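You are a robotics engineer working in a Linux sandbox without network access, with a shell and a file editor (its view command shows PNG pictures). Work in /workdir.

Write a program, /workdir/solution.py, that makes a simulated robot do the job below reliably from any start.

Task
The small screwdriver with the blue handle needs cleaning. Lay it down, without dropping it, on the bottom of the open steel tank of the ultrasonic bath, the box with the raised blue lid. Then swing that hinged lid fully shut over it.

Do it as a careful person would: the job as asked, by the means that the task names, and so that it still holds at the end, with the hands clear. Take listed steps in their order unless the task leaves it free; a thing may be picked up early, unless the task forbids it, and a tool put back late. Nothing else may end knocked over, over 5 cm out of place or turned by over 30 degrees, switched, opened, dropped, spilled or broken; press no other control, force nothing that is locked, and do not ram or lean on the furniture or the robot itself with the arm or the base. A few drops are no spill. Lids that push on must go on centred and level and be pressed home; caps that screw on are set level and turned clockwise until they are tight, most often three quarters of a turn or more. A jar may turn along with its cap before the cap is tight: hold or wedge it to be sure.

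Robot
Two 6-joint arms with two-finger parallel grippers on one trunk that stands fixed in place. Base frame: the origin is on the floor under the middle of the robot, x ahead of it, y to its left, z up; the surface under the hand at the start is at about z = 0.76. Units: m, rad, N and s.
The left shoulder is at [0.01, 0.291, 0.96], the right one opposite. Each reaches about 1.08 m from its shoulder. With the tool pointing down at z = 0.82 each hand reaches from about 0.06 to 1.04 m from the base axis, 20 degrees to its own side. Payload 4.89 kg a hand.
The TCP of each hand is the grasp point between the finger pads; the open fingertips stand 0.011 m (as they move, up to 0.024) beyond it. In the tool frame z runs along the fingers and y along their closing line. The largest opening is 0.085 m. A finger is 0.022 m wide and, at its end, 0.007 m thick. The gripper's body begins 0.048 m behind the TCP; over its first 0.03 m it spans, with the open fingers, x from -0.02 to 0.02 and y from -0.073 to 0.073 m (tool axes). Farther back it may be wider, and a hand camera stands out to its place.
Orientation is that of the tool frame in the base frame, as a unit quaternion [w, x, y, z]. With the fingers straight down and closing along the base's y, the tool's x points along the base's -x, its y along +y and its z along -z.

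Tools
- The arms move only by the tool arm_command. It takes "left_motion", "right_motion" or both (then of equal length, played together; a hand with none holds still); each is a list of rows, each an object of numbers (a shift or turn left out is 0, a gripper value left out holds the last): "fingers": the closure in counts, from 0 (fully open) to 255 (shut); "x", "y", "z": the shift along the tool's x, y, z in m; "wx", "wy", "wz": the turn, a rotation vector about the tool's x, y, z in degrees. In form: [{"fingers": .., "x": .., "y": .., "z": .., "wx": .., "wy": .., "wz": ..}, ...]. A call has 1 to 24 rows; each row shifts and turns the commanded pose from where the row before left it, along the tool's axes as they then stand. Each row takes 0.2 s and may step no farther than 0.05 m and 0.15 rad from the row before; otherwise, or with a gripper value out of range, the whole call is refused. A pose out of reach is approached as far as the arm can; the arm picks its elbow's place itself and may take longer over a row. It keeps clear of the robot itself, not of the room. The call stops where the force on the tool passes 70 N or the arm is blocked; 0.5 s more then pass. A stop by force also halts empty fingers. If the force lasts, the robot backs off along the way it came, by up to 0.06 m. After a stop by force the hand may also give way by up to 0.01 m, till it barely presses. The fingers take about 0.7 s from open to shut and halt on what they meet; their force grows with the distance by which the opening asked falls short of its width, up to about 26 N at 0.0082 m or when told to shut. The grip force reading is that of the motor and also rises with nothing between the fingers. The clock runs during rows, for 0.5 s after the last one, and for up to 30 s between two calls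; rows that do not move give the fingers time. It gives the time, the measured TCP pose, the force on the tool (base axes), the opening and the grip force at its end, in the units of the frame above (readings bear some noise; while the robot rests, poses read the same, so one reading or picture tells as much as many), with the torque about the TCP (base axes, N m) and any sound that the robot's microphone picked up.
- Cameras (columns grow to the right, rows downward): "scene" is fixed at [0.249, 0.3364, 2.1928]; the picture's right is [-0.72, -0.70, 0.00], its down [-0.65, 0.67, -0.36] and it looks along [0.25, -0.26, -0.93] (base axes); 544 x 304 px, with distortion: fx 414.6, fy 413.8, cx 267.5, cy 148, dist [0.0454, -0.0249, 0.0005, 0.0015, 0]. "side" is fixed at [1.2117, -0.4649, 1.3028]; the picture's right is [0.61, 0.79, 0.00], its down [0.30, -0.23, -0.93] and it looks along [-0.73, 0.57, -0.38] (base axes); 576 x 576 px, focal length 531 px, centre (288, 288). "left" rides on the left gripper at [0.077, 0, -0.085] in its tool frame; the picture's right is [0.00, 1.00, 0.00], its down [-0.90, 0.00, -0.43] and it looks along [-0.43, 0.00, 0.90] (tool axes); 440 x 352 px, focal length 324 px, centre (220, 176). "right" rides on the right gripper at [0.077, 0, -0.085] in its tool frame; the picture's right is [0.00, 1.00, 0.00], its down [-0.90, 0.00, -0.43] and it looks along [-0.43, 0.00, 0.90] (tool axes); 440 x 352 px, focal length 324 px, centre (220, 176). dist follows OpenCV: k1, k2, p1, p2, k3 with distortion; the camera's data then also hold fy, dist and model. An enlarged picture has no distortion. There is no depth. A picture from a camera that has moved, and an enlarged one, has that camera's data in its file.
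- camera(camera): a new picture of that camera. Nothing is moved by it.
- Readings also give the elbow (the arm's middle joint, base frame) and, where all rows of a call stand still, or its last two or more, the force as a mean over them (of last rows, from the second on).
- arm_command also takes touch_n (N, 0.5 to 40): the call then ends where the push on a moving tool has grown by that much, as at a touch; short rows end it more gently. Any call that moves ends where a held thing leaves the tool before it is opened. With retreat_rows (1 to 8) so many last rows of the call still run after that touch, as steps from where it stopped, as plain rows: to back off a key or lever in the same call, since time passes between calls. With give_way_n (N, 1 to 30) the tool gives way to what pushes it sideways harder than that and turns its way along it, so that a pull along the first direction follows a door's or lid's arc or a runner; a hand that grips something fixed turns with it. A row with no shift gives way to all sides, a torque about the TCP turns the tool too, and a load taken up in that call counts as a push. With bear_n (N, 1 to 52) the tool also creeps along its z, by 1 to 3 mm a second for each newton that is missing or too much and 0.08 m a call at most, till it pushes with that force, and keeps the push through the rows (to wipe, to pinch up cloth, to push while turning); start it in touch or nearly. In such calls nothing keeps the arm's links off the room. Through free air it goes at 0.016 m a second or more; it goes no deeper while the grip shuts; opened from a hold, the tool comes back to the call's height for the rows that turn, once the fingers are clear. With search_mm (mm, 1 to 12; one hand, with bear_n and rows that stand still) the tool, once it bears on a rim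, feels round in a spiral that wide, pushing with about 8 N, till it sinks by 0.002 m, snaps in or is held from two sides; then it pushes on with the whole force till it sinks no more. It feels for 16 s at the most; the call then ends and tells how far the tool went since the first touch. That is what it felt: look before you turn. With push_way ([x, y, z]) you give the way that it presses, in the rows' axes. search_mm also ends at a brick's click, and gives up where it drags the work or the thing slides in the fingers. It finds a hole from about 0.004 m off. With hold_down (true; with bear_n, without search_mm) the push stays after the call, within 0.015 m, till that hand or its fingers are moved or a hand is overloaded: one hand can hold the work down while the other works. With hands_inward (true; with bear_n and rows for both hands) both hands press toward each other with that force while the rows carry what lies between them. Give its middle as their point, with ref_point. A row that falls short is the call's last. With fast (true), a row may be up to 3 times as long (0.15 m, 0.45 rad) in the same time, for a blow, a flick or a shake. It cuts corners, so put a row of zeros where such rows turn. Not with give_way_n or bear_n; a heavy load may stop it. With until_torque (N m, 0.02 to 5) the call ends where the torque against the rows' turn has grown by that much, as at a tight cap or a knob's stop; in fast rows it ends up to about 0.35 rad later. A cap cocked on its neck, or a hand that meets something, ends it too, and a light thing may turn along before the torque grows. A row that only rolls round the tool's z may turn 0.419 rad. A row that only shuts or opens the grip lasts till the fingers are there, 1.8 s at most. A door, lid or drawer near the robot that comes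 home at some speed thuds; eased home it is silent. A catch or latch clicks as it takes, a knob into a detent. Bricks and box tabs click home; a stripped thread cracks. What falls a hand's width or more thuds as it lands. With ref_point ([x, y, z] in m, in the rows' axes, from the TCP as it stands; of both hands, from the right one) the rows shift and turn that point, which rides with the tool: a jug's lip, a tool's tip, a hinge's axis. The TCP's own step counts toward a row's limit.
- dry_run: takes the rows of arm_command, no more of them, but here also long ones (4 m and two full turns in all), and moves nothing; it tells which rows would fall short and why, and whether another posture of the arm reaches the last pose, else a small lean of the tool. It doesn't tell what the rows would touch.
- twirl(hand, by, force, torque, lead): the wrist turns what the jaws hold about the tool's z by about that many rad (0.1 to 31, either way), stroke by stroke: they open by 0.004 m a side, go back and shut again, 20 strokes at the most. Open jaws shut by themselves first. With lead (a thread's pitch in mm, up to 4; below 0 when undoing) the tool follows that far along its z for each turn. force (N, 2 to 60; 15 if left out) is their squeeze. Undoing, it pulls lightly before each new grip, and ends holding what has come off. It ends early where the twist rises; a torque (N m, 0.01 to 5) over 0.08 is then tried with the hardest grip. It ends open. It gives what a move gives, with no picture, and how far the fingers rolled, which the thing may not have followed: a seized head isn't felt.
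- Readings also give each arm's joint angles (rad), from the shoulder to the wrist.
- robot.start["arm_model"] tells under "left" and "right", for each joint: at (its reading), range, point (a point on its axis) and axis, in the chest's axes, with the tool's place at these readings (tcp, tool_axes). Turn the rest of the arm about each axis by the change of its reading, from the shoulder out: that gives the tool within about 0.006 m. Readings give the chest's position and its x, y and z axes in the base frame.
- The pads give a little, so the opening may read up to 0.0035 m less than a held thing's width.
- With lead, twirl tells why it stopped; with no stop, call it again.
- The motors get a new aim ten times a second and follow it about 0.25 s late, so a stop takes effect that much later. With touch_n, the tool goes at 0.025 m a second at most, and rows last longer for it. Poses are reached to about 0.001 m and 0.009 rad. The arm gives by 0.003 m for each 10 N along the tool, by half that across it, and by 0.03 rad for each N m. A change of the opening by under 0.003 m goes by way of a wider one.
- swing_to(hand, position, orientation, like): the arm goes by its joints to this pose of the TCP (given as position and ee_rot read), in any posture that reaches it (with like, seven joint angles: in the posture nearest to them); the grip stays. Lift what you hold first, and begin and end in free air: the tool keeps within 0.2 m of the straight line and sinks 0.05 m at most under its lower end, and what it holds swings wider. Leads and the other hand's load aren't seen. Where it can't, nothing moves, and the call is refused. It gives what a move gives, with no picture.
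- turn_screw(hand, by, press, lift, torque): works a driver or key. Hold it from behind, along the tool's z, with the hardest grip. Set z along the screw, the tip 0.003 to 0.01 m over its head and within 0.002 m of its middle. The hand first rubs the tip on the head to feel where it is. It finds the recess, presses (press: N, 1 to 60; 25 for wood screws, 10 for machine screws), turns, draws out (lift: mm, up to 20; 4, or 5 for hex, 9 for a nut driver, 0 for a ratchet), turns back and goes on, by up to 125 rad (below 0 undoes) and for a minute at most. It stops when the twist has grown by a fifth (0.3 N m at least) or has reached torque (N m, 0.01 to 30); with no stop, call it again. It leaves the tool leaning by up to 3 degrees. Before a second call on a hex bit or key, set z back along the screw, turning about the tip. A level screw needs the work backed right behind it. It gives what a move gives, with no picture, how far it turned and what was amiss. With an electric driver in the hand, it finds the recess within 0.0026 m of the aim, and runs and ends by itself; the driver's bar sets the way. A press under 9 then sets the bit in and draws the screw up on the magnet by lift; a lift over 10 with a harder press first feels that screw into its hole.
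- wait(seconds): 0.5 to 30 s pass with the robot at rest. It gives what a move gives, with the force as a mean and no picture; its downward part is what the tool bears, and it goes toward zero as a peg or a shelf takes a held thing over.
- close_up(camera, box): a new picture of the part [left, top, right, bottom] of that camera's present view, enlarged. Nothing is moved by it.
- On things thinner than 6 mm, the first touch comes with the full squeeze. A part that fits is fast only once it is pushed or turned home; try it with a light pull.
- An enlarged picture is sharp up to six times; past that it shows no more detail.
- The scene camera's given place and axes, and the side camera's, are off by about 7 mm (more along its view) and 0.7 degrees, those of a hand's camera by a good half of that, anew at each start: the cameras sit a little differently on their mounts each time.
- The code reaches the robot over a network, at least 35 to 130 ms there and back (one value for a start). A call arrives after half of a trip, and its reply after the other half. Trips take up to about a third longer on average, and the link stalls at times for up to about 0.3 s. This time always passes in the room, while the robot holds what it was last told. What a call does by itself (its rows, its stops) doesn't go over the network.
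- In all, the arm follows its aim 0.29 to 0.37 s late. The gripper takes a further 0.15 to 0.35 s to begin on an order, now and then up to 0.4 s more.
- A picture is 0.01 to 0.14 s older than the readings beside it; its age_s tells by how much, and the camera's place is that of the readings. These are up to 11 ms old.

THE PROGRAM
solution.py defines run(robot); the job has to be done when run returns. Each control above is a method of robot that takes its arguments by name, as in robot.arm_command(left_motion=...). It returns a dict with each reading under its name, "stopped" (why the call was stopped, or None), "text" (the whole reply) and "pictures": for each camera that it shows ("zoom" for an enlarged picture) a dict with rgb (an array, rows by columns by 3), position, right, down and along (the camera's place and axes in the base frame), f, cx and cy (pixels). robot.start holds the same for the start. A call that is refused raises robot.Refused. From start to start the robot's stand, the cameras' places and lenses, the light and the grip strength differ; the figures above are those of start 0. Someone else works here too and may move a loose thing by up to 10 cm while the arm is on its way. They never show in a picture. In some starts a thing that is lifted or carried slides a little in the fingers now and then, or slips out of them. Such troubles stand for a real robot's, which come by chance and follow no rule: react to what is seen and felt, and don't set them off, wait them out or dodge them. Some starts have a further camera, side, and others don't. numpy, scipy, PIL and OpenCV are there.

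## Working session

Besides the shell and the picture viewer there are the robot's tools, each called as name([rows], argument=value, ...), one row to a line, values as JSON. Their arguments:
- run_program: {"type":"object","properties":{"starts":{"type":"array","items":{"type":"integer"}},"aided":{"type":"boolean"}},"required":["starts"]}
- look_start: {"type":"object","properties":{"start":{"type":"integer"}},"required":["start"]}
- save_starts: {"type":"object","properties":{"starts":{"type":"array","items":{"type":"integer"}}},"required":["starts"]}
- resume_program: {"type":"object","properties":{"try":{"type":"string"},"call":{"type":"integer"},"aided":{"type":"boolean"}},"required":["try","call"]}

Start 0 reads:
t: 0.0
left_position: [0.4588, 0.1202, 1.2234]
left_ee_rot: [0.0, 0.0, 1.0, 0.0]
left_ft_force: [0.5, -0.3, 0.6]
left_moment: [0.0, -0.04, 0.0]
left_opening: 0.0853
left_grip_force: 0.0
left_joint angles: [0.372, -0.007, 0.0, 1.372, 1.363, 1.571, 0.372]
left_elbow: [0.0513, 0.4161, 1.3884]
right_position: [0.4931, -0.2665, 1.1481]
right_ee_rot: [0.0, 0.0, 1.0, 0.0]
right_ft_force: [-0.1, -0.4, -0.2]
right_moment: [-0.02, 0.05, -0.01]
right_opening: 0.0853
right_grip_force: 0.1
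right_joint angles: [0.045, -0.124, 0.0, 1.672, 1.55, 1.571, 0.045]
right_elbow: [0.0087, -0.4148, 1.3839]
chest position: [0.0, 0.0, 0.96]
chest axes: [[1.0, 0.0, 0.0], [0.0, 1.0, 0.0], [0.0, 0.0, 1.0]]
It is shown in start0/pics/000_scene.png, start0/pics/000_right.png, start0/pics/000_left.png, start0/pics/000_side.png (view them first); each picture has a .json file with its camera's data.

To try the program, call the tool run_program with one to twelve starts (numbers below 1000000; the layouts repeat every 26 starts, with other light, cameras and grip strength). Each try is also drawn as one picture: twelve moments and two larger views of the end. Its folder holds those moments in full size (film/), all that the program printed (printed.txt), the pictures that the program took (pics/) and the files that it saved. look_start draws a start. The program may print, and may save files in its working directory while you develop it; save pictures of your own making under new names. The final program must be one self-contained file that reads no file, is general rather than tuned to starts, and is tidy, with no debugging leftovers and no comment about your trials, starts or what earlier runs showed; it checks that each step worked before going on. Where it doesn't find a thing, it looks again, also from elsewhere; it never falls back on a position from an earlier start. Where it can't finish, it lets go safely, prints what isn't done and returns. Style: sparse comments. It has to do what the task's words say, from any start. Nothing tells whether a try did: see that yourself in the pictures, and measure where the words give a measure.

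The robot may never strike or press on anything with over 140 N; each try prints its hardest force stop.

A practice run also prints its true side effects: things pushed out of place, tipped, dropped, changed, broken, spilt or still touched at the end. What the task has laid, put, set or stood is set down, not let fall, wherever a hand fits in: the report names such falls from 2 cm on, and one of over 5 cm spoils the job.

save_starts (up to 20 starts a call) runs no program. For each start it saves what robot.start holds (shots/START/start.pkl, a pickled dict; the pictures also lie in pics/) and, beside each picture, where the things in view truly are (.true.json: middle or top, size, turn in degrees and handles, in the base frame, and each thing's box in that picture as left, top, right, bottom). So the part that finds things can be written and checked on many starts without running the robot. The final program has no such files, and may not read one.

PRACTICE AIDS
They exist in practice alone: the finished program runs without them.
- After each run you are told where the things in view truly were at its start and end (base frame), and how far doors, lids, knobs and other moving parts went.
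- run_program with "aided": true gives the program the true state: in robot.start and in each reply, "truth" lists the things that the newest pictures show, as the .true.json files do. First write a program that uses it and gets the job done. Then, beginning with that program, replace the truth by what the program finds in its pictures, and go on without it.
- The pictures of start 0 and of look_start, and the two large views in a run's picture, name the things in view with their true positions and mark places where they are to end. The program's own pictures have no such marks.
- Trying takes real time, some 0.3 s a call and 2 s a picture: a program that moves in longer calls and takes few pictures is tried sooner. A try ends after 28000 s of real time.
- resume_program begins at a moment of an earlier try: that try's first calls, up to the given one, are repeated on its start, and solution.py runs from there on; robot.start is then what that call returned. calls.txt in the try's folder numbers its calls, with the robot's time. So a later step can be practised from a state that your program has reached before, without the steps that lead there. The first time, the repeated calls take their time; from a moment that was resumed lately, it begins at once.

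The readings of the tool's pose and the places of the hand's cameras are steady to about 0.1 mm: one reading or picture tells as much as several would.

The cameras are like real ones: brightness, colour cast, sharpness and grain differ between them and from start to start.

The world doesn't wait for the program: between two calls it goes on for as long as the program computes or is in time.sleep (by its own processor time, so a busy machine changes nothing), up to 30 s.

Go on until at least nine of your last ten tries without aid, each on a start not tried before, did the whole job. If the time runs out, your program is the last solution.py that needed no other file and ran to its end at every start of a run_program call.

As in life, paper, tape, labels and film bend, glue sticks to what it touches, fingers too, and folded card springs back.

```bash
cd /workdir; ls -laR . | head -50; cat start0/pics/*.json; nproc; free -g; python3 -c "import sys, numpy, scipy, cv2, PIL; print(sys.version, numpy.__version__, scipy.__version__, cv2.__version__, PIL.__version__)"; pip list 2>/dev/null
```

```text
.:
total 16
drwxr-xr-x  4 agent agent 4096 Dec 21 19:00 .
drwxr-xr-x 22 root  root  4096 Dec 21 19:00 ..
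drwxr-xr-x  2 agent agent 4096 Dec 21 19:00 pics
drwxr-xr-x  3 agent agent 4096 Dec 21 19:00 start0

./pics:
total 8
drwxr-xr-x 2 agent agent 4096 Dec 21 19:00 .
drwxr-xr-x 4 agent agent 4096 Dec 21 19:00 ..

./start0:
total 12
drwxr-xr-x 3 agent agent 4096 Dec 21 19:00 .
drwxr-xr-x 4 agent agent 4096 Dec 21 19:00 ..
drwxr-xr-x 2 agent agent 4096 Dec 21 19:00 pics

./start0/pics:
total 1148
drwxr-xr-x 2 agent agent   4096 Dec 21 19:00 .
drwxr-xr-x 3 agent agent   4096 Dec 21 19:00 ..
-rw-r--r-- 1 agent agent    190 Jan  1  1970 000_left.json
-rw-r--r-- 1 agent agent 211669 Jan  1  1970 000_left.png
-rw-r--r-- 1 agent agent    197 Jan  1  1970 000_right.json
-rw-r--r-- 1 agent agent 213897 Jan  1  1970 000_right.png
-rw-r--r-- 1 agent agent    275 Jan  1  1970 000_scene.json
-rw-r--r-- 1 agent agent 292993 Jan  1  1970 000_scene.png
-rw-r--r-- 1 agent agent    195 Jan  1  1970 000_side.json
-rw-r--r-- 1 agent agent 423497 Jan  1  1970 000_side.png
{"position": [0.382, 0.1204, 1.3078], "right": [0.0002, 1.0, -0.0007], "down": [0.902, 0.0, 0.4317], "along": [0.4317, -0.0007, -0.902], "f": 323.9, "cx": 220.0, "cy": 176.0, "age_s": 0.027}{"position": [0.4163, -0.266, 1.2322], "right": [0.0005, 1.0, -0.0008], "down": [0.9021, -0.0001, 0.4315], "along": [0.4315, -0.0009, -0.9021], "f": 323.9, "cx": 220.0, "cy": 176.0, "age_s": 0.038}{"position": [0.249, 0.3364, 2.1928], "right": [-0.7176, -0.6965, 0.0], "down": [-0.6494, 0.669, -0.3616], "along": [0.2519, -0.2595, -0.9323], "f": 414.6, "cx": 267.5, "cy": 148.0, "fy": 413.8, "dist": [0.0454, -0.0249, 0.0005, 0.0015, 0], "model": "radial", "age_s": 0.076}{"position": [1.2117, -0.4649, 1.3028], "right": [0.6131, 0.79, 0.0], "down": [0.2975, -0.2309, -0.9264], "along": [-0.7318, 0.568, -0.3766], "f": 531.2, "cx": 288.0, "cy": 288.0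, "age_s": 0.074}2
               total        used        free      shared  buff/cache   available
Mem:               3           0           3           0           0           3
Swap:              0           0           0
3.13.15 (main, Aug  5 2026, 12:25:43) [GCC 15.3.0] 2.3.5 1.16.1 4.12.0 12.3.0
```

View /workdir/start0/pics/000_scene.png

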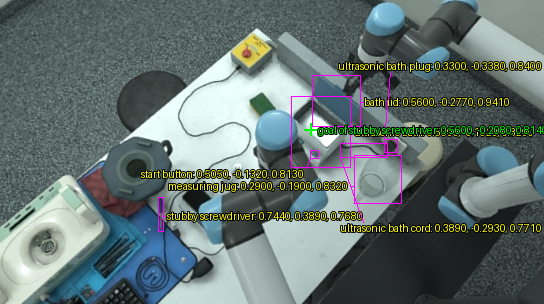

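View /workdir/start0/pics/000_side.png

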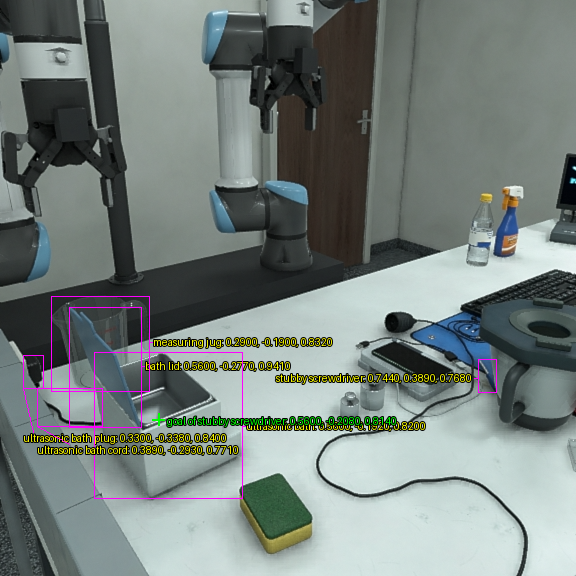

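View /workdir/start0/pics/000_left.png

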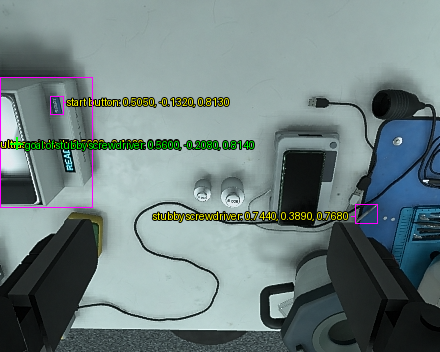

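View /workdir/start0/pics/000_right.png

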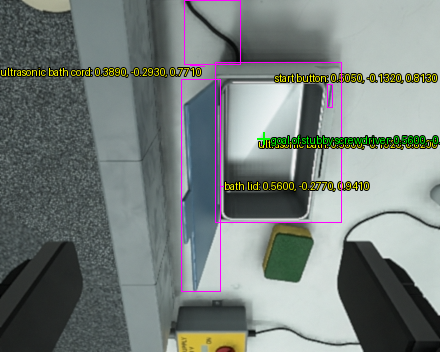

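save_starts(starts=[0,1,2,3,4,5,6,7,8,9,10,11,12,13,14,15,16,17,18,19])

```text
shots/0: start.pkl, pics/000_scene.true.json, pics/000_right.true.json, pics/000_left.true.json, pics/000_side.true.json
shots/1: start.pkl, pics/000_scene.true.json, pics/000_right.true.json, pics/000_left.true.json, pics/000_side.true.json
shots/2: start.pkl, pics/000_scene.true.json, pics/000_right.true.json, pics/000_left.true.json, pics/000_side.true.json
shots/3: start.pkl, pics/000_scene.true.json, pics/000_right.true.json, pics/000_left.true.json, pics/000_side.true.json
shots/4: start.pkl, pics/000_scene.true.json, pics/000_right.true.json, pics/000_left.true.json, pics/000_side.true.json
shots/5: start.pkl, pics/000_scene.true.json, pics/000_right.true.json, pics/000_left.true.json, pics/000_side.true.json
shots/6: start.pkl, pics/000_scene.true.json, pics/000_right.true.json, pics/000_left.true.json, pics/000_side.true.json
shots/7: start.pkl, pics/000_scene.true.json, pics/000_right.true.json, pics/000_left.true.json, pics/000_side.true.json
shots/8: start.pkl, pics/000_scene.true.json, pics/000_right.true.json, pics/000_left.true.json, pics/000_side.true.json
shots/9: start.pkl, pics/000_scene.true.json, pics/000_right.true.json, pics/000_left.true.json, pics/000_side.true.json
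shots/10: start.pkl, pics/000_scene.true.json, pics/000_right.true.json, pics/000_left.true.json, pics/000_side.true.json
shots/11: start.pkl, pics/000_scene.true.json, pics/000_right.true.json, pics/000_left.true.json, pics/000_side.true.json
shots/12: start.pkl, pics/000_scene.true.json, pics/000_right.true.json, pics/000_left.true.json, pics/000_side.true.json
shots/13: start.pkl, pics/000_scene.true.json, pics/000_right.true.json, pics/000_left.true.json, pics/000_side.true.json
shots/14: start.pkl, pics/000_scene.true.json, pics/000_right.true.json, pics/000_left.true.json, pics/000_side.true.json
shots/15: start.pkl, pics/000_scene.true.json, pics/000_right.true.json, pics/000_left.true.json, pics/000_side.true.json
shots/16: start.pkl, pics/000_scene.true.json, pics/000_right.true.json, pics/000_left.true.json, pics/000_side.true.json
shots/17: start.pkl, pics/000_scene.true.json, pics/000_right.true.json, pics/000_left.true.json, pics/000_side.true.json
shots/18: start.pkl, pics/000_scene.true.json, pics/000_right.true.json, pics/000_left.true.json, pics/000_side.true.json
shots/19: start.pkl, pics/000_scene.true.json, pics/000_right.true.json, pics/000_left.true.json, pics/000_side.true.json
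```

save_starts(starts=[20,21,22,23,24,25])

```text
shots/20: start.pkl, pics/000_scene.true.json, pics/000_right.true.json, pics/000_left.true.json, pics/000_side.true.json
shots/21: start.pkl, pics/000_scene.true.json, pics/000_right.true.json, pics/000_left.true.json, pics/000_side.true.json
shots/22: start.pkl, pics/000_scene.true.json, pics/000_right.true.json, pics/000_left.true.json, pics/000_side.true.json
shots/23: start.pkl, pics/000_scene.true.json, pics/000_right.true.json, pics/000_left.true.json, pics/000_side.true.json
shots/24: start.pkl, pics/000_scene.true.json, pics/000_right.true.json, pics/000_left.true.json, pics/000_side.true.json
shots/25: start.pkl, pics/000_scene.true.json, pics/000_right.true.json, pics/000_left.true.json, pics/000_side.true.json
```

```bash
cd /workdir; ls shots/0 shots/0/pics; for f in shots/0/pics/*.true.json; do echo $f; cat $f; echo; done; python3 -c "
import pickle, numpy as np
d=pickle.load(open('shots/0/start.pkl','rb'))
for k,v in d.items():
    if k=='pictures':
        for c,p in v.items(): print(c,{a:(b.shape if a=='rgb' else b) for a,b in p.items()})
    else: print(k, v)
"
```

```text
shots/0:
pics
start.pkl

shots/0/pics:
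000_left.json
000_left.png
000_left.true.json
000_right.json
000_right.png
000_right.true.json
000_scene.json
000_scene.png
000_scene.true.json
000_side.json
000_side.png
000_side.true.json
shots/0/pics/000_left.true.json
{"time_s": 0.0, "things": [{"name": "stubby screwdriver", "centre": [0.744, 0.389, 0.768], "size": [0.116, 0.018, 0.016], "yaw": 142.0, "tilt": 0, "foot_top_z": [0.76, 0.776], "box": [355, 204, 377, 223]}, {"name": "bath tank", "top": [0.56, -0.208, 0.814], "size": [0.156, 0.096], "yaw": -180.0}, {"name": "bath lid", "centre": [0.56, -0.277, 0.941], "handles": [[0.56, -0.289, 1.008]], "moves": "turns", "axis": [1.0, 0.0, 0.0], "pivot": [0.56, -0.266, 0.882], "now": 100.0, "shut_open": [0.0, 100.0]}, {"name": "ultrasonic bath plug", "centre": [0.33, -0.338, 0.84], "size": [0.036, 0.04, 0.043], "yaw": -180.0, "tilt": 90, "foot_top_z": [0.82, 0.86]}, {"name": "start button", "centre": [0.505, -0.132, 0.813], "handles": [[0.505, -0.132, 0.815]], "moves": "slides", "axis": [0.0, 0.0, -1.0], "now": -0.0, "shut_open": [0.0, 0.002], "box": [50, 96, 63, 114]}, {"name": "ultrasonic bath", "centre": [0.56, -0.192, 0.82], "size": [0.18, 0.153, 0.12], "yaw": -180.0, "tilt": 0, "foot_top_z": [0.76, 0.88], "box": [0, 77, 92, 207]}, {"name": "measuring jug", "centre": [0.29, -0.19, 0.832], "size": [0.173, 0.12, 0.145], "yaw": 90.0, "tilt": 0, "foot_top_z": [0.76, 0.905], "handles": [[0.29, -0.11, 0.84]]}, {"name": "ultrasonic bath cord", "centre": [0.389, -0.293, 0.771], "corners": [[0.327, -0.32, 0.771], [0.333, -0.33, 0.797], [0.469, -0.24, 0.78], [0.469, -0.24, 0.78]], "top_z": 0.81}]}
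shots/0/pics/000_right.true.json
{"time_s": 0.0, "things": [{"name": "stubby screwdriver", "centre": [0.744, 0.389, 0.768], "size": [0.116, 0.018, 0.016], "yaw": 142.0, "tilt": 0, "foot_top_z": [0.76, 0.776]}, {"name": "bath tank", "top": [0.56, -0.208, 0.814], "size": [0.156, 0.096], "yaw": -180.0}, {"name": "bath lid", "centre": [0.56, -0.277, 0.941], "handles": [[0.56, -0.289, 1.008]], "moves": "turns", "axis": [1.0, 0.0, 0.0], "pivot": [0.56, -0.266, 0.882], "now": 100.0, "shut_open": [0.0, 100.0], "box": [181, 79, 220, 291]}, {"name": "ultrasonic bath plug", "centre": [0.33, -0.338, 0.84], "size": [0.036, 0.04, 0.043], "yaw": -180.0, "tilt": 90, "foot_top_z": [0.82, 0.86]}, {"name": "start button", "centre": [0.505, -0.132, 0.813], "handles": [[0.505, -0.132, 0.815]], "moves": "slides", "axis": [0.0, 0.0, -1.0], "now": -0.0, "shut_open": [0.0, 0.002], "box": [327, 84, 332, 107]}, {"name": "ultrasonic bath", "centre": [0.56, -0.192, 0.82], "size": [0.18, 0.153, 0.12], "yaw": -180.0, "tilt": 0, "foot_top_z": [0.76, 0.88], "box": [215, 62, 341, 222]}, {"name": "measuring jug", "centre": [0.29, -0.19, 0.832], "size": [0.173, 0.12, 0.145], "yaw": 90.0, "tilt": 0, "foot_top_z": [0.76, 0.905], "handles": [[0.29, -0.11, 0.84]]}, {"name": "ultrasonic bath cord", "centre": [0.389, -0.293, 0.771], "corners": [[0.327, -0.32, 0.771], [0.333, -0.33, 0.797], [0.469, -0.24, 0.78], [0.469, -0.24, 0.78]], "top_z": 0.81, "box": [184, 0, 240, 64]}]}
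shots/0/pics/000_scene.true.json
{"time_s": 0.0, "things": [{"name": "stubby screwdriver", "centre": [0.744, 0.389, 0.768], "size": [0.116, 0.018, 0.016], "yaw": 142.0, "tilt": 0, "foot_top_z": [0.76, 0.776], "box": [158, 197, 163, 231]}, {"name": "bath tank", "top": [0.56, -0.208, 0.814], "size": [0.156, 0.096], "yaw": -180.0}, {"name": "bath lid", "centre": [0.56, -0.277, 0.941], "handles": [[0.56, -0.289, 1.008]], "moves": "turns", "axis": [1.0, 0.0, 0.0], "pivot": [0.56, -0.266, 0.882], "now": 100.0, "shut_open": [0.0, 100.0], "box": [312, 75, 360, 126]}, {"name": "ultrasonic bath plug", "centre": [0.33, -0.338, 0.84], "size": [0.036, 0.04, 0.043], "yaw": -180.0, "tilt": 90, "foot_top_z": [0.82, 0.86], "box": [384, 139, 397, 152]}, {"name": "start button", "centre": [0.505, -0.132, 0.813], "handles": [[0.505, -0.132, 0.815]], "moves": "slides", "axis": [0.0, 0.0, -1.0], "now": -0.0, "shut_open": [0.0, 0.002], "box": [310, 150, 318, 158]}, {"name": "ultrasonic bath", "centre": [0.56, -0.192, 0.82], "size": [0.18, 0.153, 0.12], "yaw": -180.0, "tilt": 0, "foot_top_z": [0.76, 0.88], "box": [291, 96, 350, 167]}, {"name": "measuring jug", "centre": [0.29, -0.19, 0.832], "size": [0.173, 0.12, 0.145], "yaw": 90.0, "tilt": 0, "foot_top_z": [0.76, 0.905], "handles": [[0.29, -0.11, 0.84]], "box": [354, 155, 401, 203]}, {"name": "ultrasonic bath cord", "centre": [0.389, -0.293, 0.771], "corners": [[0.327, -0.32, 0.771], [0.333, -0.33, 0.797], [0.469, -0.24, 0.78], [0.469, -0.24, 0.78]], "top_z": 0.81, "box": [340, 143, 387, 157]}]}
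shots/0/pics/000_side.true.json
{"time_s": 0.0, "things": [{"name": "stubby screwdriver", "centre": [0.744, 0.389, 0.768], "size": [0.116, 0.018, 0.016], "yaw": 142.0, "tilt": 0, "foot_top_z": [0.76, 0.776], "box": [478, 359, 496, 392]}, {"name": "bath tank", "top": [0.56, -0.208, 0.814], "size": [0.156, 0.096], "yaw": -180.0}, {"name": "bath lid", "centre": [0.56, -0.277, 0.941], "handles": [[0.56, -0.289, 1.008]], "moves": "turns", "axis": [1.0, 0.0, 0.0], "pivot": [0.56, -0.266, 0.882], "now": 100.0, "shut_open": [0.0, 100.0], "box": [69, 307, 141, 427]}, {"name": "ultrasonic bath plug", "centre": [0.33, -0.338, 0.84], "size": [0.036, 0.04, 0.043], "yaw": -180.0, "tilt": 90, "foot_top_z": [0.82, 0.86], "box": [23, 355, 43, 388]}, {"name": "start button", "centre": [0.505, -0.132, 0.813], "handles": [[0.505, -0.132, 0.815]], "moves": "slides", "axis": [0.0, 0.0, -1.0], "now": -0.0, "shut_open": [0.0, 0.002]}, {"name": "ultrasonic bath", "centre": [0.56, -0.192, 0.82], "size": [0.18, 0.153, 0.12], "yaw": -180.0, "tilt": 0, "foot_top_z": [0.76, 0.88], "box": [94, 352, 242, 498]}, {"name": "measuring jug", "centre": [0.29, -0.19, 0.832], "size": [0.173, 0.12, 0.145], "yaw": 90.0, "tilt": 0, "foot_top_z": [0.76, 0.905], "handles": [[0.29, -0.11, 0.84]], "box": [51, 296, 149, 391]}, {"name": "ultrasonic bath cord", "centre": [0.389, -0.293, 0.771], "corners": [[0.327, -0.32, 0.771], [0.333, -0.33, 0.797], [0.469, -0.24, 0.78], [0.469, -0.24, 0.78]], "top_z": 0.81, "box": [37, 388, 102, 426]}]}
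stopped None
text t: 0.0
left_position: [0.4588, 0.1202, 1.2234]
left_ee_rot: [0.0, 0.0, 1.0, 0.0]
left_ft_force: [0.5, -0.3, 0.6]
left_moment: [0.0, -0.04, 0.0]
left_opening: 0.0853
left_grip_force: 0.0
left_joint angles: [0.372, -0.007, 0.0, 1.372, 1.363, 1.571, 0.372]
left_elbow: [0.0513, 0.4161, 1.3884]
right_position: [0.4931, -0.2665, 1.1481]
right_ee_rot: [0.0, 0.0, 1.0, 0.0]
right_ft_force: [-0.1, -0.4, -0.2]
right_moment: [-0.02, 0.05, -0.01]
right_opening: 0.0853
right_grip_force: 0.1
right_joint angles: [0.045, -0.124, 0.0, 1.672, 1.55, 1.571, 0.045]
right_elbow: [0.0087, -0.4148, 1.3839]
chest position: [0.0, 0.0, 0.96]
chest axes: [[1.0, 0.0, 0.0], [0.0, 1.0, 0.0], [0.0, 0.0, 1.0]]
t 0.0
left_position [0.4588, 0.1202, 1.2234]
left_ee_rot [0.0, 0.0, 1.0, 0.0]
left_ft_force [0.5, -0.3, 0.6]
left_moment [0.0, -0.04, 0.0]
left_opening 0.0853
left_grip_force 0.0
left_joint angles [0.372, -0.007, 0.0, 1.372, 1.363, 1.571, 0.372]
left_elbow [0.0513, 0.4161, 1.3884]
right_position [0.4931, -0.2665, 1.1481]
right_ee_rot [0.0, 0.0, 1.0, 0.0]
right_ft_force [-0.1, -0.4, -0.2]
right_moment [-0.02, 0.05, -0.01]
right_opening 0.0853
right_grip_force 0.1
right_joint angles [0.045, -0.124, 0.0, 1.672, 1.55, 1.571, 0.045]
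right_elbow [0.0087, -0.4148, 1.3839]
chest position [0.0, 0.0, 0.96]
chest axes [[1.0, 0.0, 0.0], [0.0, 1.0, 0.0], [0.0, 0.0, 1.0]]
scene {'position': array([0.249 , 0.3364, 2.1928]), 'right': array([-0.7176, -0.6965,  0.    ]), 'down': array([-0.6494,  0.669 , -0.3616]), 'along': array([ 0.2519, -0.2595, -0.9323]), 'f': 414.6, 'cx': 267.5, 'cy': 148.0, 'fy': 413.8, 'dist': array([ 0.0454, -0.0249,  0.0005,  0.0015,  0.    ]), 'model': 'radial', 'age_s': 0.076, 'rgb': (304, 544, 3)}
right {'position': array([ 0.4163, -0.266 ,  1.2322]), 'right': array([ 5.e-04,  1.e+00, -8.e-04]), 'down': array([ 9.021e-01, -1.000e-04,  4.315e-01]), 'along': array([ 4.315e-01, -9.000e-04, -9.021e-01]), 'f': 323.9, 'cx': 220.0, 'cy': 176.0, 'age_s': 0.038, 'rgb': (352, 440, 3)}
left {'position': array([0.382 , 0.1204, 1.3078]), 'right': array([ 2.e-04,  1.e+00, -7.e-04]), 'down': array([0.902 , 0.    , 0.4317]), 'along': array([ 4.317e-01, -7.000e-04, -9.020e-01]), 'f': 323.9, 'cx': 220.0, 'cy': 176.0, 'age_s': 0.027, 'rgb': (352, 440, 3)}
side {'position': array([ 1.2117, -0.4649,  1.3028]), 'right': array([0.6131, 0.79  , 0.    ]), 'down': array([ 0.2975, -0.2309, -0.9264]), 'along': array([-0.7318,  0.568 , -0.3766]), 'f': 531.2, 'cx': 288.0, 'cy': 288.0, 'age_s': 0.074, 'rgb': (576, 576, 3)}
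arm_model {'left': {'at': [0.37228, -0.0075, 0.0, 1.37131, 1.3638, 1.5708, 0.37228], 'range': [[-2.96706, 2.96706], [-1.65806, 1.95477], [0.0, 0.0], [0.03491, 2.86234], [-1.15192, 4.76475], [-2.96706, 2.96706], [-3.05433, 3.05433]], 'point': [[0.06, 0.42, 0.0], [0.0098, 0.2915, 0.0], [0.0098, 0.2915, 0.0], [0.0545, 0.4146, 0.425], [0.4118, 0.2751, 0.5055], [0.3656, 0.1568, 0.5055], [0.4588, 0.1204, 0.4055]], 'axis': [[0.0, 0.0, -1.0], [0.3638, 0.9315, 0.0], [0.0, 0.0, 0.0], [0.3638, 0.9315, 0.0], [-0.3638, -0.9315, 0.0], [0.9315, -0.3638, 0.0], [0.0, 0.0001, 1.0]], 'slides': [False, False, False, False, False, False, False], 'tcp': [0.4588, 0.1204, 0.2635], 'tool_axes': [[-1.0, 0.0, 0.0], [0.0, 1.0, -0.0001], [0.0, -0.0001, -1.0]]}, 'right': {'at': [0.04485, -0.12322, 0.0, 1.67237, 1.54915, 1.5708, 0.04485], 'range': [[-2.96706, 2.96706], [-1.65806, 1.95477], [0.0, 0.0], [0.03491, 2.86234], [-1.15192, 4.76475], [-2.96706, 2.96706], [-3.05433, 3.05433]], 'point': [[0.06, -0.42, 0.0], [0.0538, -0.2821, 0.0], [0.0538, -0.2821, 0.0], [0.0075, -0.4154, 0.4218], [0.399, -0.3978, 0.4303], [0.3933, -0.2709, 0.4303], [0.4932, -0.2664, 0.3303]], 'axis': [[0.0, 0.0, 1.0], [-0.0449, 0.999, 0.0], [0.0, 0.0, 0.0], [-0.0449, 0.999, 0.0], [0.0449, -0.999, 0.0], [-0.999, -0.0449, 0.0], [0.0, 0.0001, -1.0]], 'slides': [False, False, False, False, False, False, False], 'tcp': [0.4932, -0.2664, 0.1882], 'tool_axes': [[-1.0, 0.0, 0.0], [0.0, 1.0, 0.0001], [0.0, 0.0001, -1.0]]}}
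```

```bash
cd /workdir; mkdir -p dev; cat > dev/summ.py <<'E'
import json, pickle, sys, os
for s in sorted(map(int,os.listdir('shots'))):
    d=pickle.load(open(f'shots/{s}/start.pkl','rb'))
    T={}
    vis={}
    for c in d['pictures']:
        for t in json.load(open(f'shots/{s}/pics/000_{c}.true.json'))['things']:
            T[t['name']]=t
            if 'box' in t: vis.setdefault(t['name'],[]).append(c)
    sd=[v for k,v in T.items() if 'screwdriver' in k]
    b=T['ultrasonic bath']; l=T['bath lid']; k=T['bath tank']
    print(s, list(d['pictures']), 'L',d['left_position'],'R',d['right_position'],'chest',d['chest position'])
    for x in sd: print('   ',x['name'],x['centre'],x['size'],x['yaw'],x['tilt'],x['foot_top_z'],vis.get(x['name']))
    print('    bath',b['centre'],b['size'],b['yaw'],b['foot_top_z'],'tank',k['top'],k['size'],'lid',l['pivot'],l['now'],l['handles'])
    print('    ',[n for n in T if 'bath' not in n and 'screwdriver' not in n])
E
python3 dev/summ.py
```

```text
0 ['scene', 'right', 'left', 'side'] L [0.4588, 0.1202, 1.2234] R [0.4931, -0.2665, 1.1481] chest [0.0, 0.0, 0.96]
    stubby screwdriver [0.744, 0.389, 0.768] [0.116, 0.018, 0.016] 142.0 0 [0.76, 0.776] ['scene', 'left', 'side']
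    bath [0.56, -0.192, 0.82] [0.18, 0.153, 0.12] -180.0 [0.76, 0.88] tank [0.56, -0.208, 0.814] [0.156, 0.096] lid [0.56, -0.266, 0.882] 100.0 [[0.56, -0.289, 1.008]]
     ['start button', 'measuring jug']
1 ['scene', 'right', 'left', 'side'] L [0.3816, 0.0705, 1.2298] R [0.4502, -0.3341, 1.2108] chest [0.0001, 0.0002, 0.96]
    stubby screwdriver [0.744, 0.289, 0.768] [0.116, 0.018, 0.016] 142.0 0 [0.76, 0.776] ['scene', 'left', 'side']
    bath [0.56, -0.292, 0.82] [0.18, 0.153, 0.12] -180.0 [0.76, 0.88] tank [0.56, -0.308, 0.814] [0.156, 0.096] lid [0.56, -0.366, 0.882] 100.0 [[0.56, -0.389, 1.008]]
     ['start button', 'measuring jug']
2 ['scene', 'right', 'left', 'side'] L [0.4696, 0.0671, 1.1793] R [0.5319, -0.3416, 1.2115] chest [-0.0001, -0.0, 0.96]
    stubby screwdriver [0.744, 0.339, 0.768] [0.116, 0.018, 0.016] 142.0 0 [0.76, 0.776] ['scene', 'left', 'side']
    bath [0.56, -0.242, 0.82] [0.18, 0.153, 0.12] -180.0 [0.76, 0.88] tank [0.56, -0.258, 0.814] [0.156, 0.096] lid [0.56, -0.316, 0.882] 100.0 [[0.56, -0.339, 1.008]]
     ['start button', 'charging button', 'test weight', 'phone']
3 ['scene', 'right', 'left', 'side'] L [0.4625, 0.1052, 1.1724] R [0.4912, -0.2702, 1.1915] chest [-0.0, -0.0001, 0.96]
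    stubby screwdriver [0.744, 0.389, 0.768] [0.116, 0.018, 0.016] 142.0 0 [0.76, 0.776] ['scene', 'left', 'side']
    bath [0.56, -0.192, 0.82] [0.18, 0.153, 0.12] -180.0 [0.76, 0.88] tank [0.56, -0.208, 0.814] [0.156, 0.096] lid [0.56, -0.266, 0.882] 100.0 [[0.56, -0.289, 1.008]]
     ['start button', 'measuring jug', 'test weight', 'charging button']
4 ['scene', 'right', 'left', 'side'] L [0.4687, 0.0727, 1.1492] R [0.4593, -0.321, 1.1965] chest [0.0002, -0.0001, 0.9599]
    stubby screwdriver [0.744, 0.289, 0.768] [0.116, 0.018, 0.016] 142.0 0 [0.76, 0.776] ['scene', 'left', 'side']
    bath [0.56, -0.292, 0.82] [0.18, 0.153, 0.12] -180.0 [0.76, 0.88] tank [0.56, -0.308, 0.814] [0.156, 0.096] lid [0.56, -0.366, 0.882] 100.0 [[0.56, -0.389, 1.008]]
     ['charging button', 'start button', 'usb plug', 'measuring jug', 'phone', 'test weight', 'charging power bank', 'usb extension lead', 'test lead socket']
5 ['scene', 'right', 'left', 'side'] L [0.4727, 0.0374, 1.1619] R [0.5887, -0.4809, 1.142] chest [-0.0, -0.0, 0.96]
    stubby screwdriver [0.744, 0.339, 0.768] [0.116, 0.018, 0.016] 142.0 0 [0.76, 0.776] ['scene', 'left', 'side']
    bath [0.56, -0.242, 0.82] [0.18, 0.153, 0.12] -180.0 [0.76, 0.88] tank [0.56, -0.258, 0.814] [0.156, 0.096] lid [0.56, -0.316, 0.882] 100.0 [[0.56, -0.339, 1.008]]
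     ['start button', 'test weight', 'charging button', 'phone', 'usb plug']
6 ['scene', 'right', 'left', 'side'] L [0.4512, 0.1465, 1.2225] R [0.4977, -0.258, 1.229] chest [0.0002, 0.0001, 0.9599]
    stubby screwdriver [0.744, 0.389, 0.768] [0.116, 0.018, 0.016] 142.0 0 [0.76, 0.776] ['scene', 'left', 'side']
    bath [0.56, -0.192, 0.82] [0.18, 0.153, 0.12] -180.0 [0.76, 0.88] tank [0.56, -0.208, 0.814] [0.156, 0.096] lid [0.56, -0.266, 0.882] 100.0 [[0.56, -0.289, 1.008]]
     ['start button']
7 ['scene', 'right', 'left', 'side'] L [0.4662, 0.088, 1.1556] R [0.4781, -0.4232, 1.1843] chest [-0.0, -0.0001, 0.9601]
    stubby screwdriver [0.744, 0.289, 0.768] [0.116, 0.018, 0.016] 142.0 0 [0.76, 0.776] ['scene', 'left', 'side']
    bath [0.56, -0.291, 0.82] [0.18, 0.153, 0.12] -180.0 [0.76, 0.88] tank [0.56, -0.308, 0.814] [0.156, 0.096] lid [0.56, -0.366, 0.882] 100.0 [[0.56, -0.389, 1.008]]
     ['charging button', 'usb plug', 'phone', 'start button', 'measuring jug', 'charging power bank', 'test weight', 'test lead socket', 'usb extension lead']
8 ['scene', 'right', 'left', 'side'] L [0.4602, 0.1154, 1.2208] R [0.5626, -0.3339, 1.1472] chest [-0.0001, 0.0001, 0.9602]
    stubby screwdriver [0.744, 0.339, 0.768] [0.116, 0.018, 0.016] 142.0 0 [0.76, 0.776] ['scene', 'left', 'side']
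    bath [0.56, -0.241, 0.82] [0.18, 0.153, 0.12] -180.0 [0.76, 0.88] tank [0.56, -0.258, 0.814] [0.156, 0.096] lid [0.56, -0.316, 0.882] 100.0 [[0.56, -0.339, 1.008]]
     ['start button', 'measuring jug']
9 ['scene', 'right', 'left', 'side'] L [0.4637, 0.1, 1.1871] R [0.4919, -0.2688, 1.1914] chest [-0.0, 0.0, 0.96]
    stubby screwdriver [0.744, 0.389, 0.768] [0.116, 0.018, 0.016] 142.0 0 [0.76, 0.776] ['scene', 'left', 'side']
    bath [0.56, -0.192, 0.82] [0.18, 0.153, 0.12] -180.0 [0.76, 0.88] tank [0.56, -0.208, 0.814] [0.156, 0.096] lid [0.56, -0.266, 0.882] 100.0 [[0.56, -0.289, 1.008]]
     ['start button', 'measuring jug']
10 ['scene', 'right', 'left', 'side'] L [0.4682, 0.0765, 1.1683] R [0.4361, -0.4095, 1.1751] chest [-0.0001, -0.0001, 0.9601]
    stubby screwdriver [0.744, 0.289, 0.768] [0.116, 0.018, 0.016] 142.0 0 [0.76, 0.776] ['scene', 'left', 'side']
    bath [0.56, -0.291, 0.82] [0.18, 0.153, 0.12] -180.0 [0.76, 0.88] tank [0.56, -0.308, 0.814] [0.156, 0.096] lid [0.56, -0.366, 0.882] 100.0 [[0.56, -0.389, 1.008]]
     ['measuring jug', 'start button', 'charging button', 'usb plug', 'phone', 'charging power bank', 'test weight']
11 ['scene', 'right', 'left', 'side'] L [0.5435, 0.1367, 1.1606] R [0.5813, -0.4562, 1.1605] chest [-0.0001, -0.0001, 0.9598]
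    stubby screwdriver [0.744, 0.339, 0.768] [0.116, 0.018, 0.016] 142.0 0 [0.76, 0.776] ['scene', 'left', 'side']
    bath [0.56, -0.242, 0.82] [0.18, 0.153, 0.12] -180.0 [0.76, 0.88] tank [0.56, -0.258, 0.814] [0.156, 0.096] lid [0.56, -0.316, 0.882] 100.0 [[0.56, -0.339, 1.008]]
     ['charging button', 'phone', 'test weight', 'charging power bank', 'usb plug', 'jug lid', 'usb extension lead', 'test lead socket', 'usb lead', 'start button']
12 ['scene', 'right', 'left', 'side'] L [0.3815, 0.0717, 1.2401] R [0.5656, -0.5419, 1.1513] chest [-0.0001, 0.0, 0.96]
    stubby screwdriver [0.744, 0.289, 0.768] [0.116, 0.018, 0.016] 142.0 0 [0.76, 0.776] ['scene', 'left', 'side']
    bath [0.56, -0.291, 0.82] [0.18, 0.153, 0.12] -180.0 [0.76, 0.88] tank [0.56, -0.308, 0.814] [0.156, 0.096] lid [0.56, -0.366, 0.882] 100.0 [[0.56, -0.389, 1.008]]
     []
13 ['scene', 'right', 'left', 'side'] L [0.3809, 0.074, 1.2419] R [0.4507, -0.3331, 1.2194] chest [0.0, -0.0001, 0.9601]
    stubby screwdriver [0.744, 0.339, 0.768] [0.116, 0.018, 0.016] 142.0 0 [0.76, 0.776] ['scene', 'left', 'side']
    bath [0.56, -0.242, 0.82] [0.18, 0.153, 0.12] -180.0 [0.76, 0.88] tank [0.56, -0.258, 0.814] [0.156, 0.096] lid [0.56, -0.316, 0.882] 100.0 [[0.56, -0.339, 1.008]]
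     ['measuring jug', 'start button']Traceback (most recent call last):
  File "/workdir/dev/summ.py", line 11, in <module>
    b=T['ultrasonic bath']; l=T['bath lid']; k=T['bath tank']
      ~^^^^^^^^^^^^^^^^^^^
KeyError: 'ultrasonic bath'
```

```bash
cd /workdir; cat > dev/sheet.py <<'E'
import json, pickle, sys, numpy as np, cv2
cam=sys.argv[1]; out=sys.argv[2]; cols=int(sys.argv[3]); ss=list(map(int,sys.argv[4:]))
ims=[]
for s in ss:
    d=pickle.load(open(f'shots/{s}/start.pkl','rb'))
    if cam not in d['pictures']: continue
    im=d['pictures'][cam]['rgb'][:,:,::-1].copy()
    for t in json.load(open(f'shots/{s}/pics/000_{cam}.true.json'))['things']:
        if 'box' in t and ('screwdriver' in t['name']):
            b=t['box']; cv2.rectangle(im,(b[0]-4,b[1]-4),(b[2]+4,b[3]+4),(255,0,255),1)
    cv2.putText(im,str(s),(5,20),0,0.7,(0,255,255),2)
    ims.append(im)
H=max(i.shape[0] for i in ims); W=max(i.shape[1] for i in ims)
rows=(len(ims)+cols-1)//cols
S=np.zeros((rows*H,cols*W,3),np.uint8)
for k,i in enumerate(ims): S[k//cols*H:k//cols*H+i.shape[0],k%cols*W:k%cols*W+i.shape[1]]=i
cv2.imwrite(out,S)
E
python3 dev/sheet.py scene dev/a.png 3 0 1 2 3 4 5 6 7 8 9 10 11; python3 dev/sheet.py scene dev/b.png 3 12 13 14 15 16 17 18 19 20 21 22 23 24 25
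```

```text
(no output)
```

View /workdir/dev/a.png

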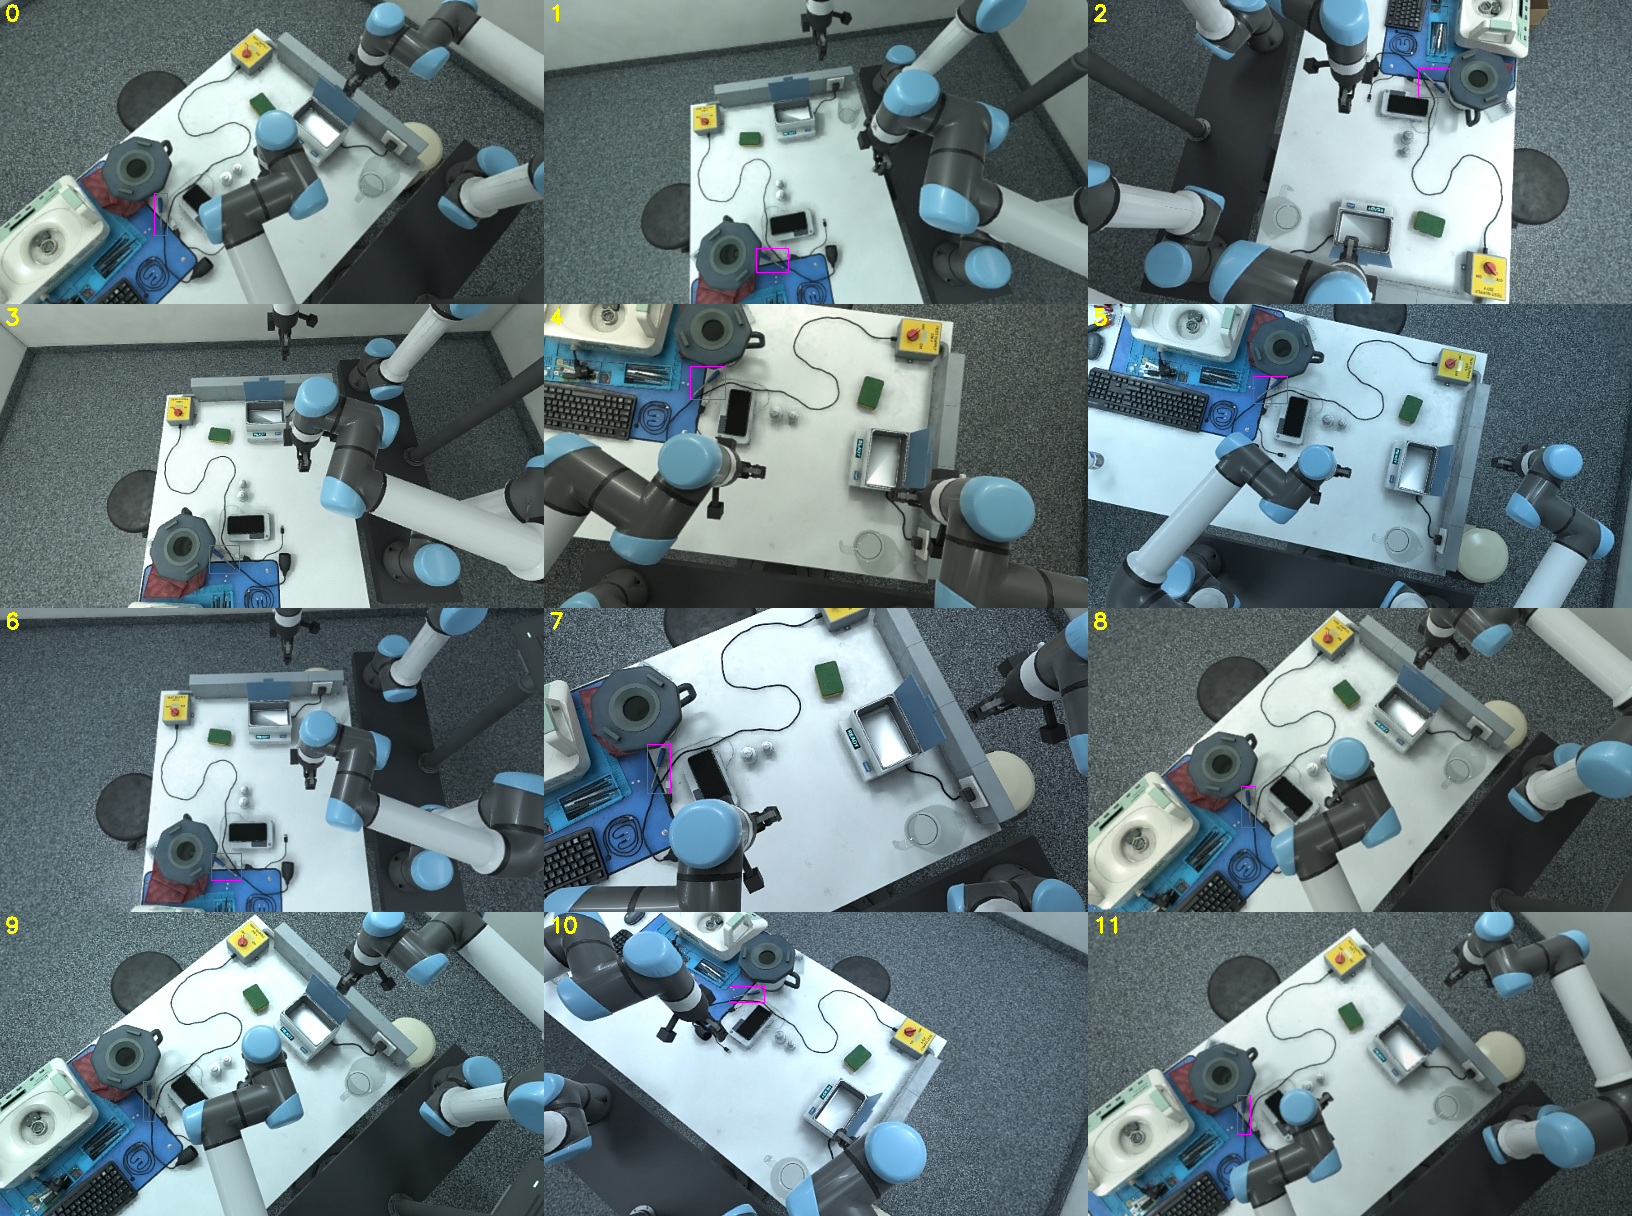

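View /workdir/dev/b.png

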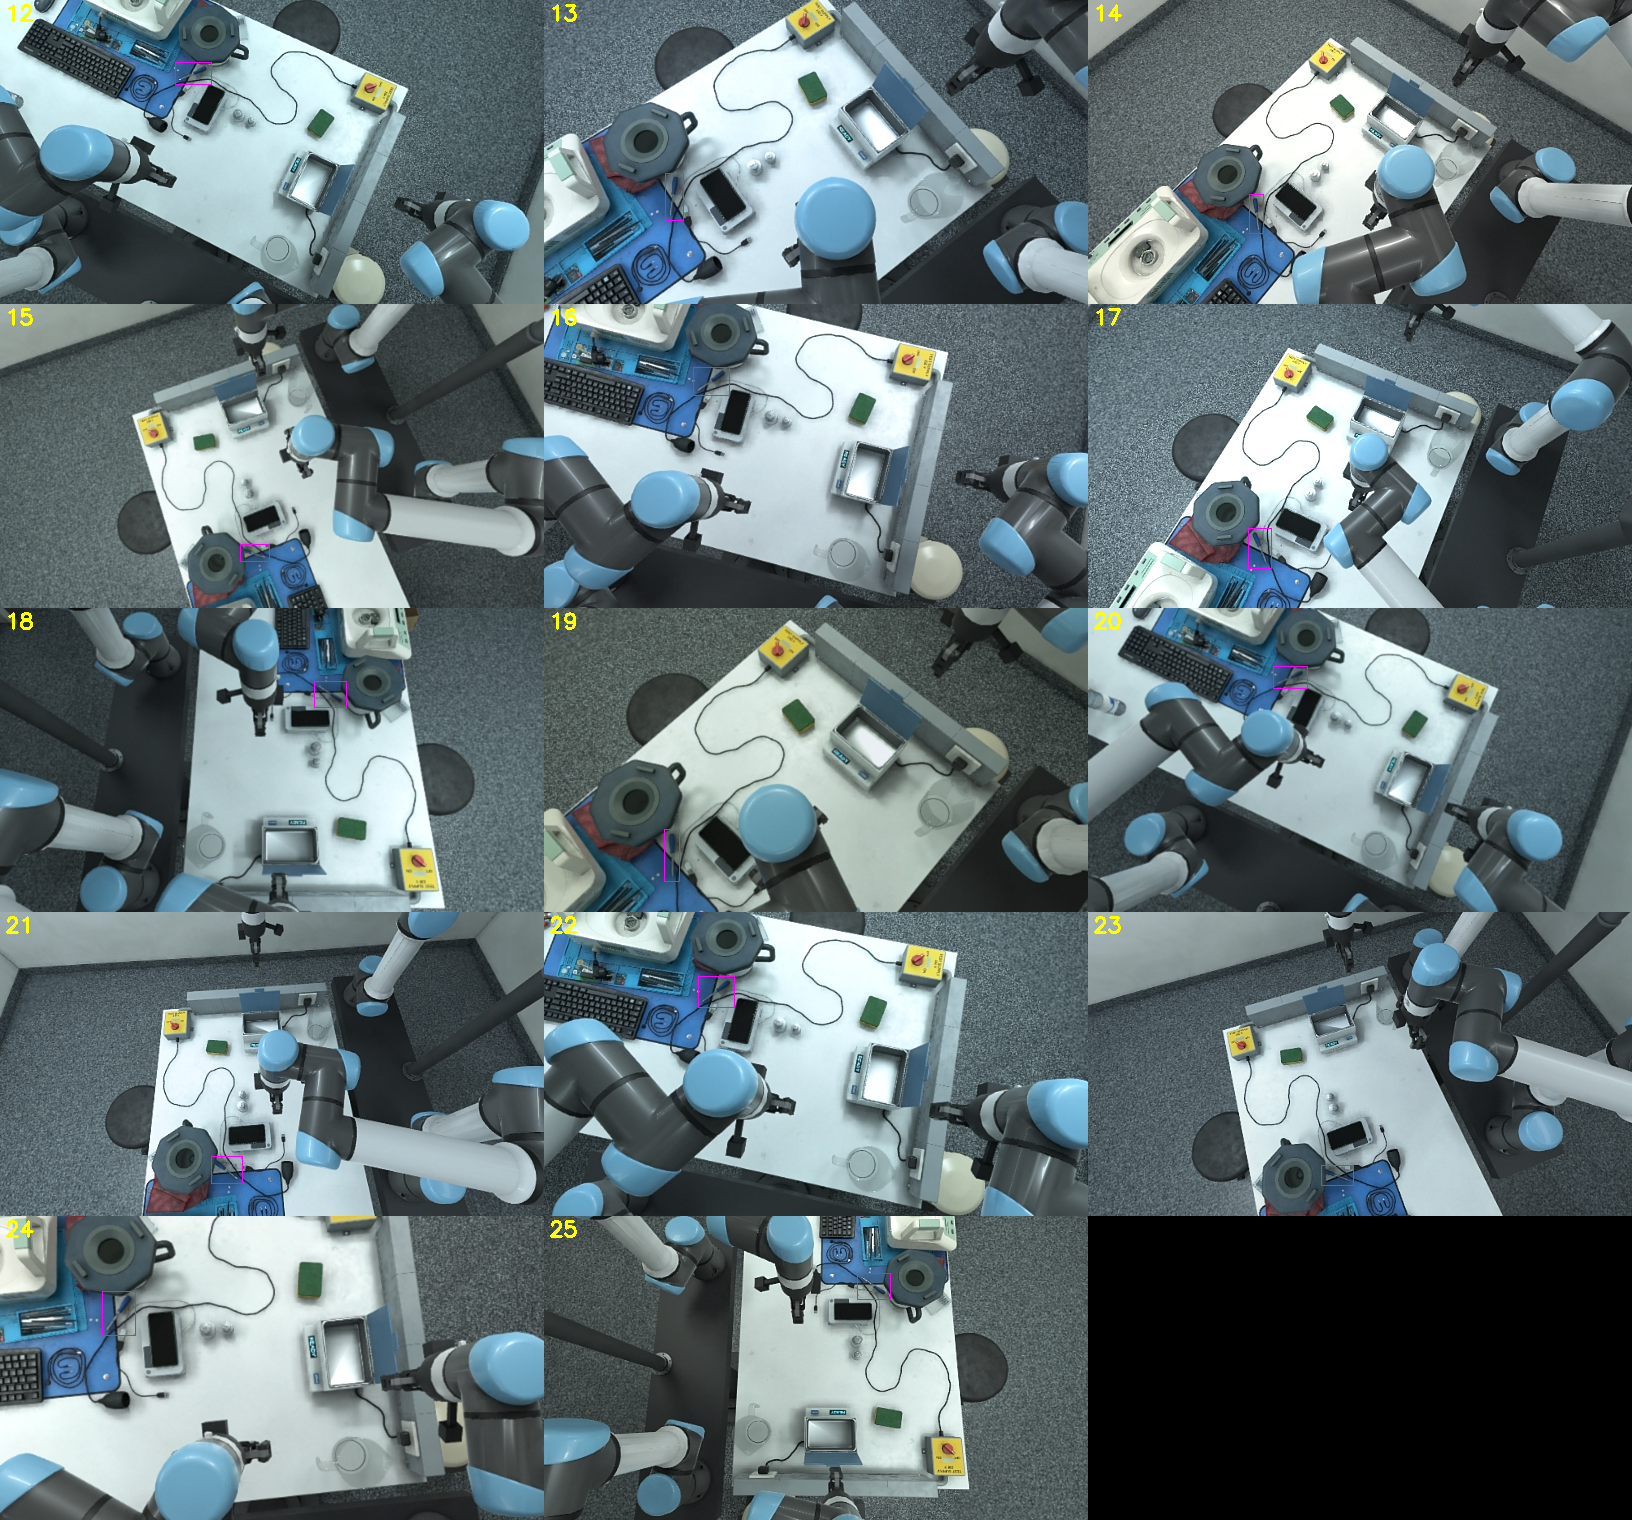

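```bash
cd /workdir; cat > dev/summ.py <<'E'
import json, pickle, sys, os
ss=list(map(int,sys.argv[1:])) or sorted(map(int,os.listdir('shots')))
for s in ss:
    d=pickle.load(open(f'shots/{s}/start.pkl','rb'))
    T={}
    vis={}
    for c in d['pictures']:
        for t in json.load(open(f'shots/{s}/pics/000_{c}.true.json'))['things']:
            T[t['name']]=t
            if 'box' in t: vis.setdefault(t['name'],[]).append(c[:2])
    sd=[v for k,v in T.items() if 'screwdriver' in k]
    b=T.get('ultrasonic bath',{}); l=T.get('bath lid',{}); k=T.get('bath tank',{})
    print(s, 'side' in d['pictures'], [(x['centre'],x['yaw'],vis.get(x['name'])) for x in sd], 'bath',b.get('centre'),b.get('yaw'),vis.get('ultrasonic bath'),'lid',l.get('pivot'),l.get('now'),vis.get('bath lid'))
E
python3 dev/summ.py 14 15 16 17 18 19 20 21 22 23 24 25
```

```text
14 True [([0.744, 0.289, 0.768], 142.0, ['sc', 'le', 'si'])] bath None None None lid [0.56, -0.366, 0.882] 100.0 ['sc', 'ri', 'si']
15 True [([0.744, 0.339, 0.768], 142.0, ['sc', 'le', 'si'])] bath [0.56, -0.242, 0.82] -180.0 ['sc', 'ri', 'le', 'si'] lid [0.56, -0.316, 0.882] 100.0 ['sc', 'ri', 'si']
16 True [([0.744, 0.289, 0.768], 142.0, ['sc', 'le', 'si'])] bath [0.56, -0.291, 0.82] -180.0 ['sc', 'ri', 'le', 'si'] lid [0.56, -0.366, 0.882] 100.0 ['sc', 'ri', 'si']
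17 True [([0.744, 0.339, 0.768], 142.0, ['sc', 'le', 'si'])] bath None None None lid [0.56, -0.316, 0.882] 100.0 ['sc', 'ri', 'si']
18 True [([0.744, 0.289, 0.768], 142.0, ['sc', 'le', 'si'])] bath [0.56, -0.292, 0.82] -180.0 ['sc', 'ri', 'le', 'si'] lid [0.56, -0.366, 0.882] 100.0 ['sc', 'ri', 'si']
19 True [([0.744, 0.339, 0.768], 142.0, ['sc', 'le', 'si'])] bath [0.56, -0.242, 0.82] -180.0 ['sc', 'ri', 'le', 'si'] lid [0.56, -0.316, 0.882] 100.0 ['sc', 'ri', 'si']
20 True [([0.744, 0.339, 0.768], 142.0, ['sc', 'le', 'si'])] bath [0.56, -0.241, 0.82] -180.0 ['sc', 'ri', 'le', 'si'] lid [0.56, -0.316, 0.882] 100.0 ['sc', 'ri', 'si']
21 True [([0.744, 0.339, 0.768], 142.0, ['sc', 'le', 'si'])] bath [0.56, -0.241, 0.82] -180.0 ['sc', 'ri', 'le', 'si'] lid [0.56, -0.316, 0.882] 100.0 ['sc', 'ri', 'si']
22 True [([0.744, 0.339, 0.768], 142.0, ['sc', 'le', 'si'])] bath None None None lid [0.56, -0.316, 0.882] 100.0 ['sc', 'ri', 'le', 'si']
23 True [([0.744, 0.339, 0.768], 142.0, ['sc', 'le', 'si'])] bath [0.56, -0.242, 0.82] -180.0 ['sc', 'ri', 'le', 'si'] lid [0.56, -0.316, 0.882] 100.0 ['sc', 'ri', 'si']
24 True [([0.744, 0.339, 0.768], 142.0, ['sc', 'le', 'si'])] bath [0.56, -0.242, 0.82] -180.0 ['sc', 'ri', 'le', 'si'] lid [0.56, -0.316, 0.882] 100.0 ['sc', 'ri', 'si']
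25 True [([0.744, 0.339, 0.768], 142.0, ['sc', 'le', 'si'])] bath [0.56, -0.241, 0.82] -180.0 ['sc', 'ri', 'le', 'si'] lid [0.56, -0.316, 0.882] 100.0 ['sc', 'ri', 'si']
```

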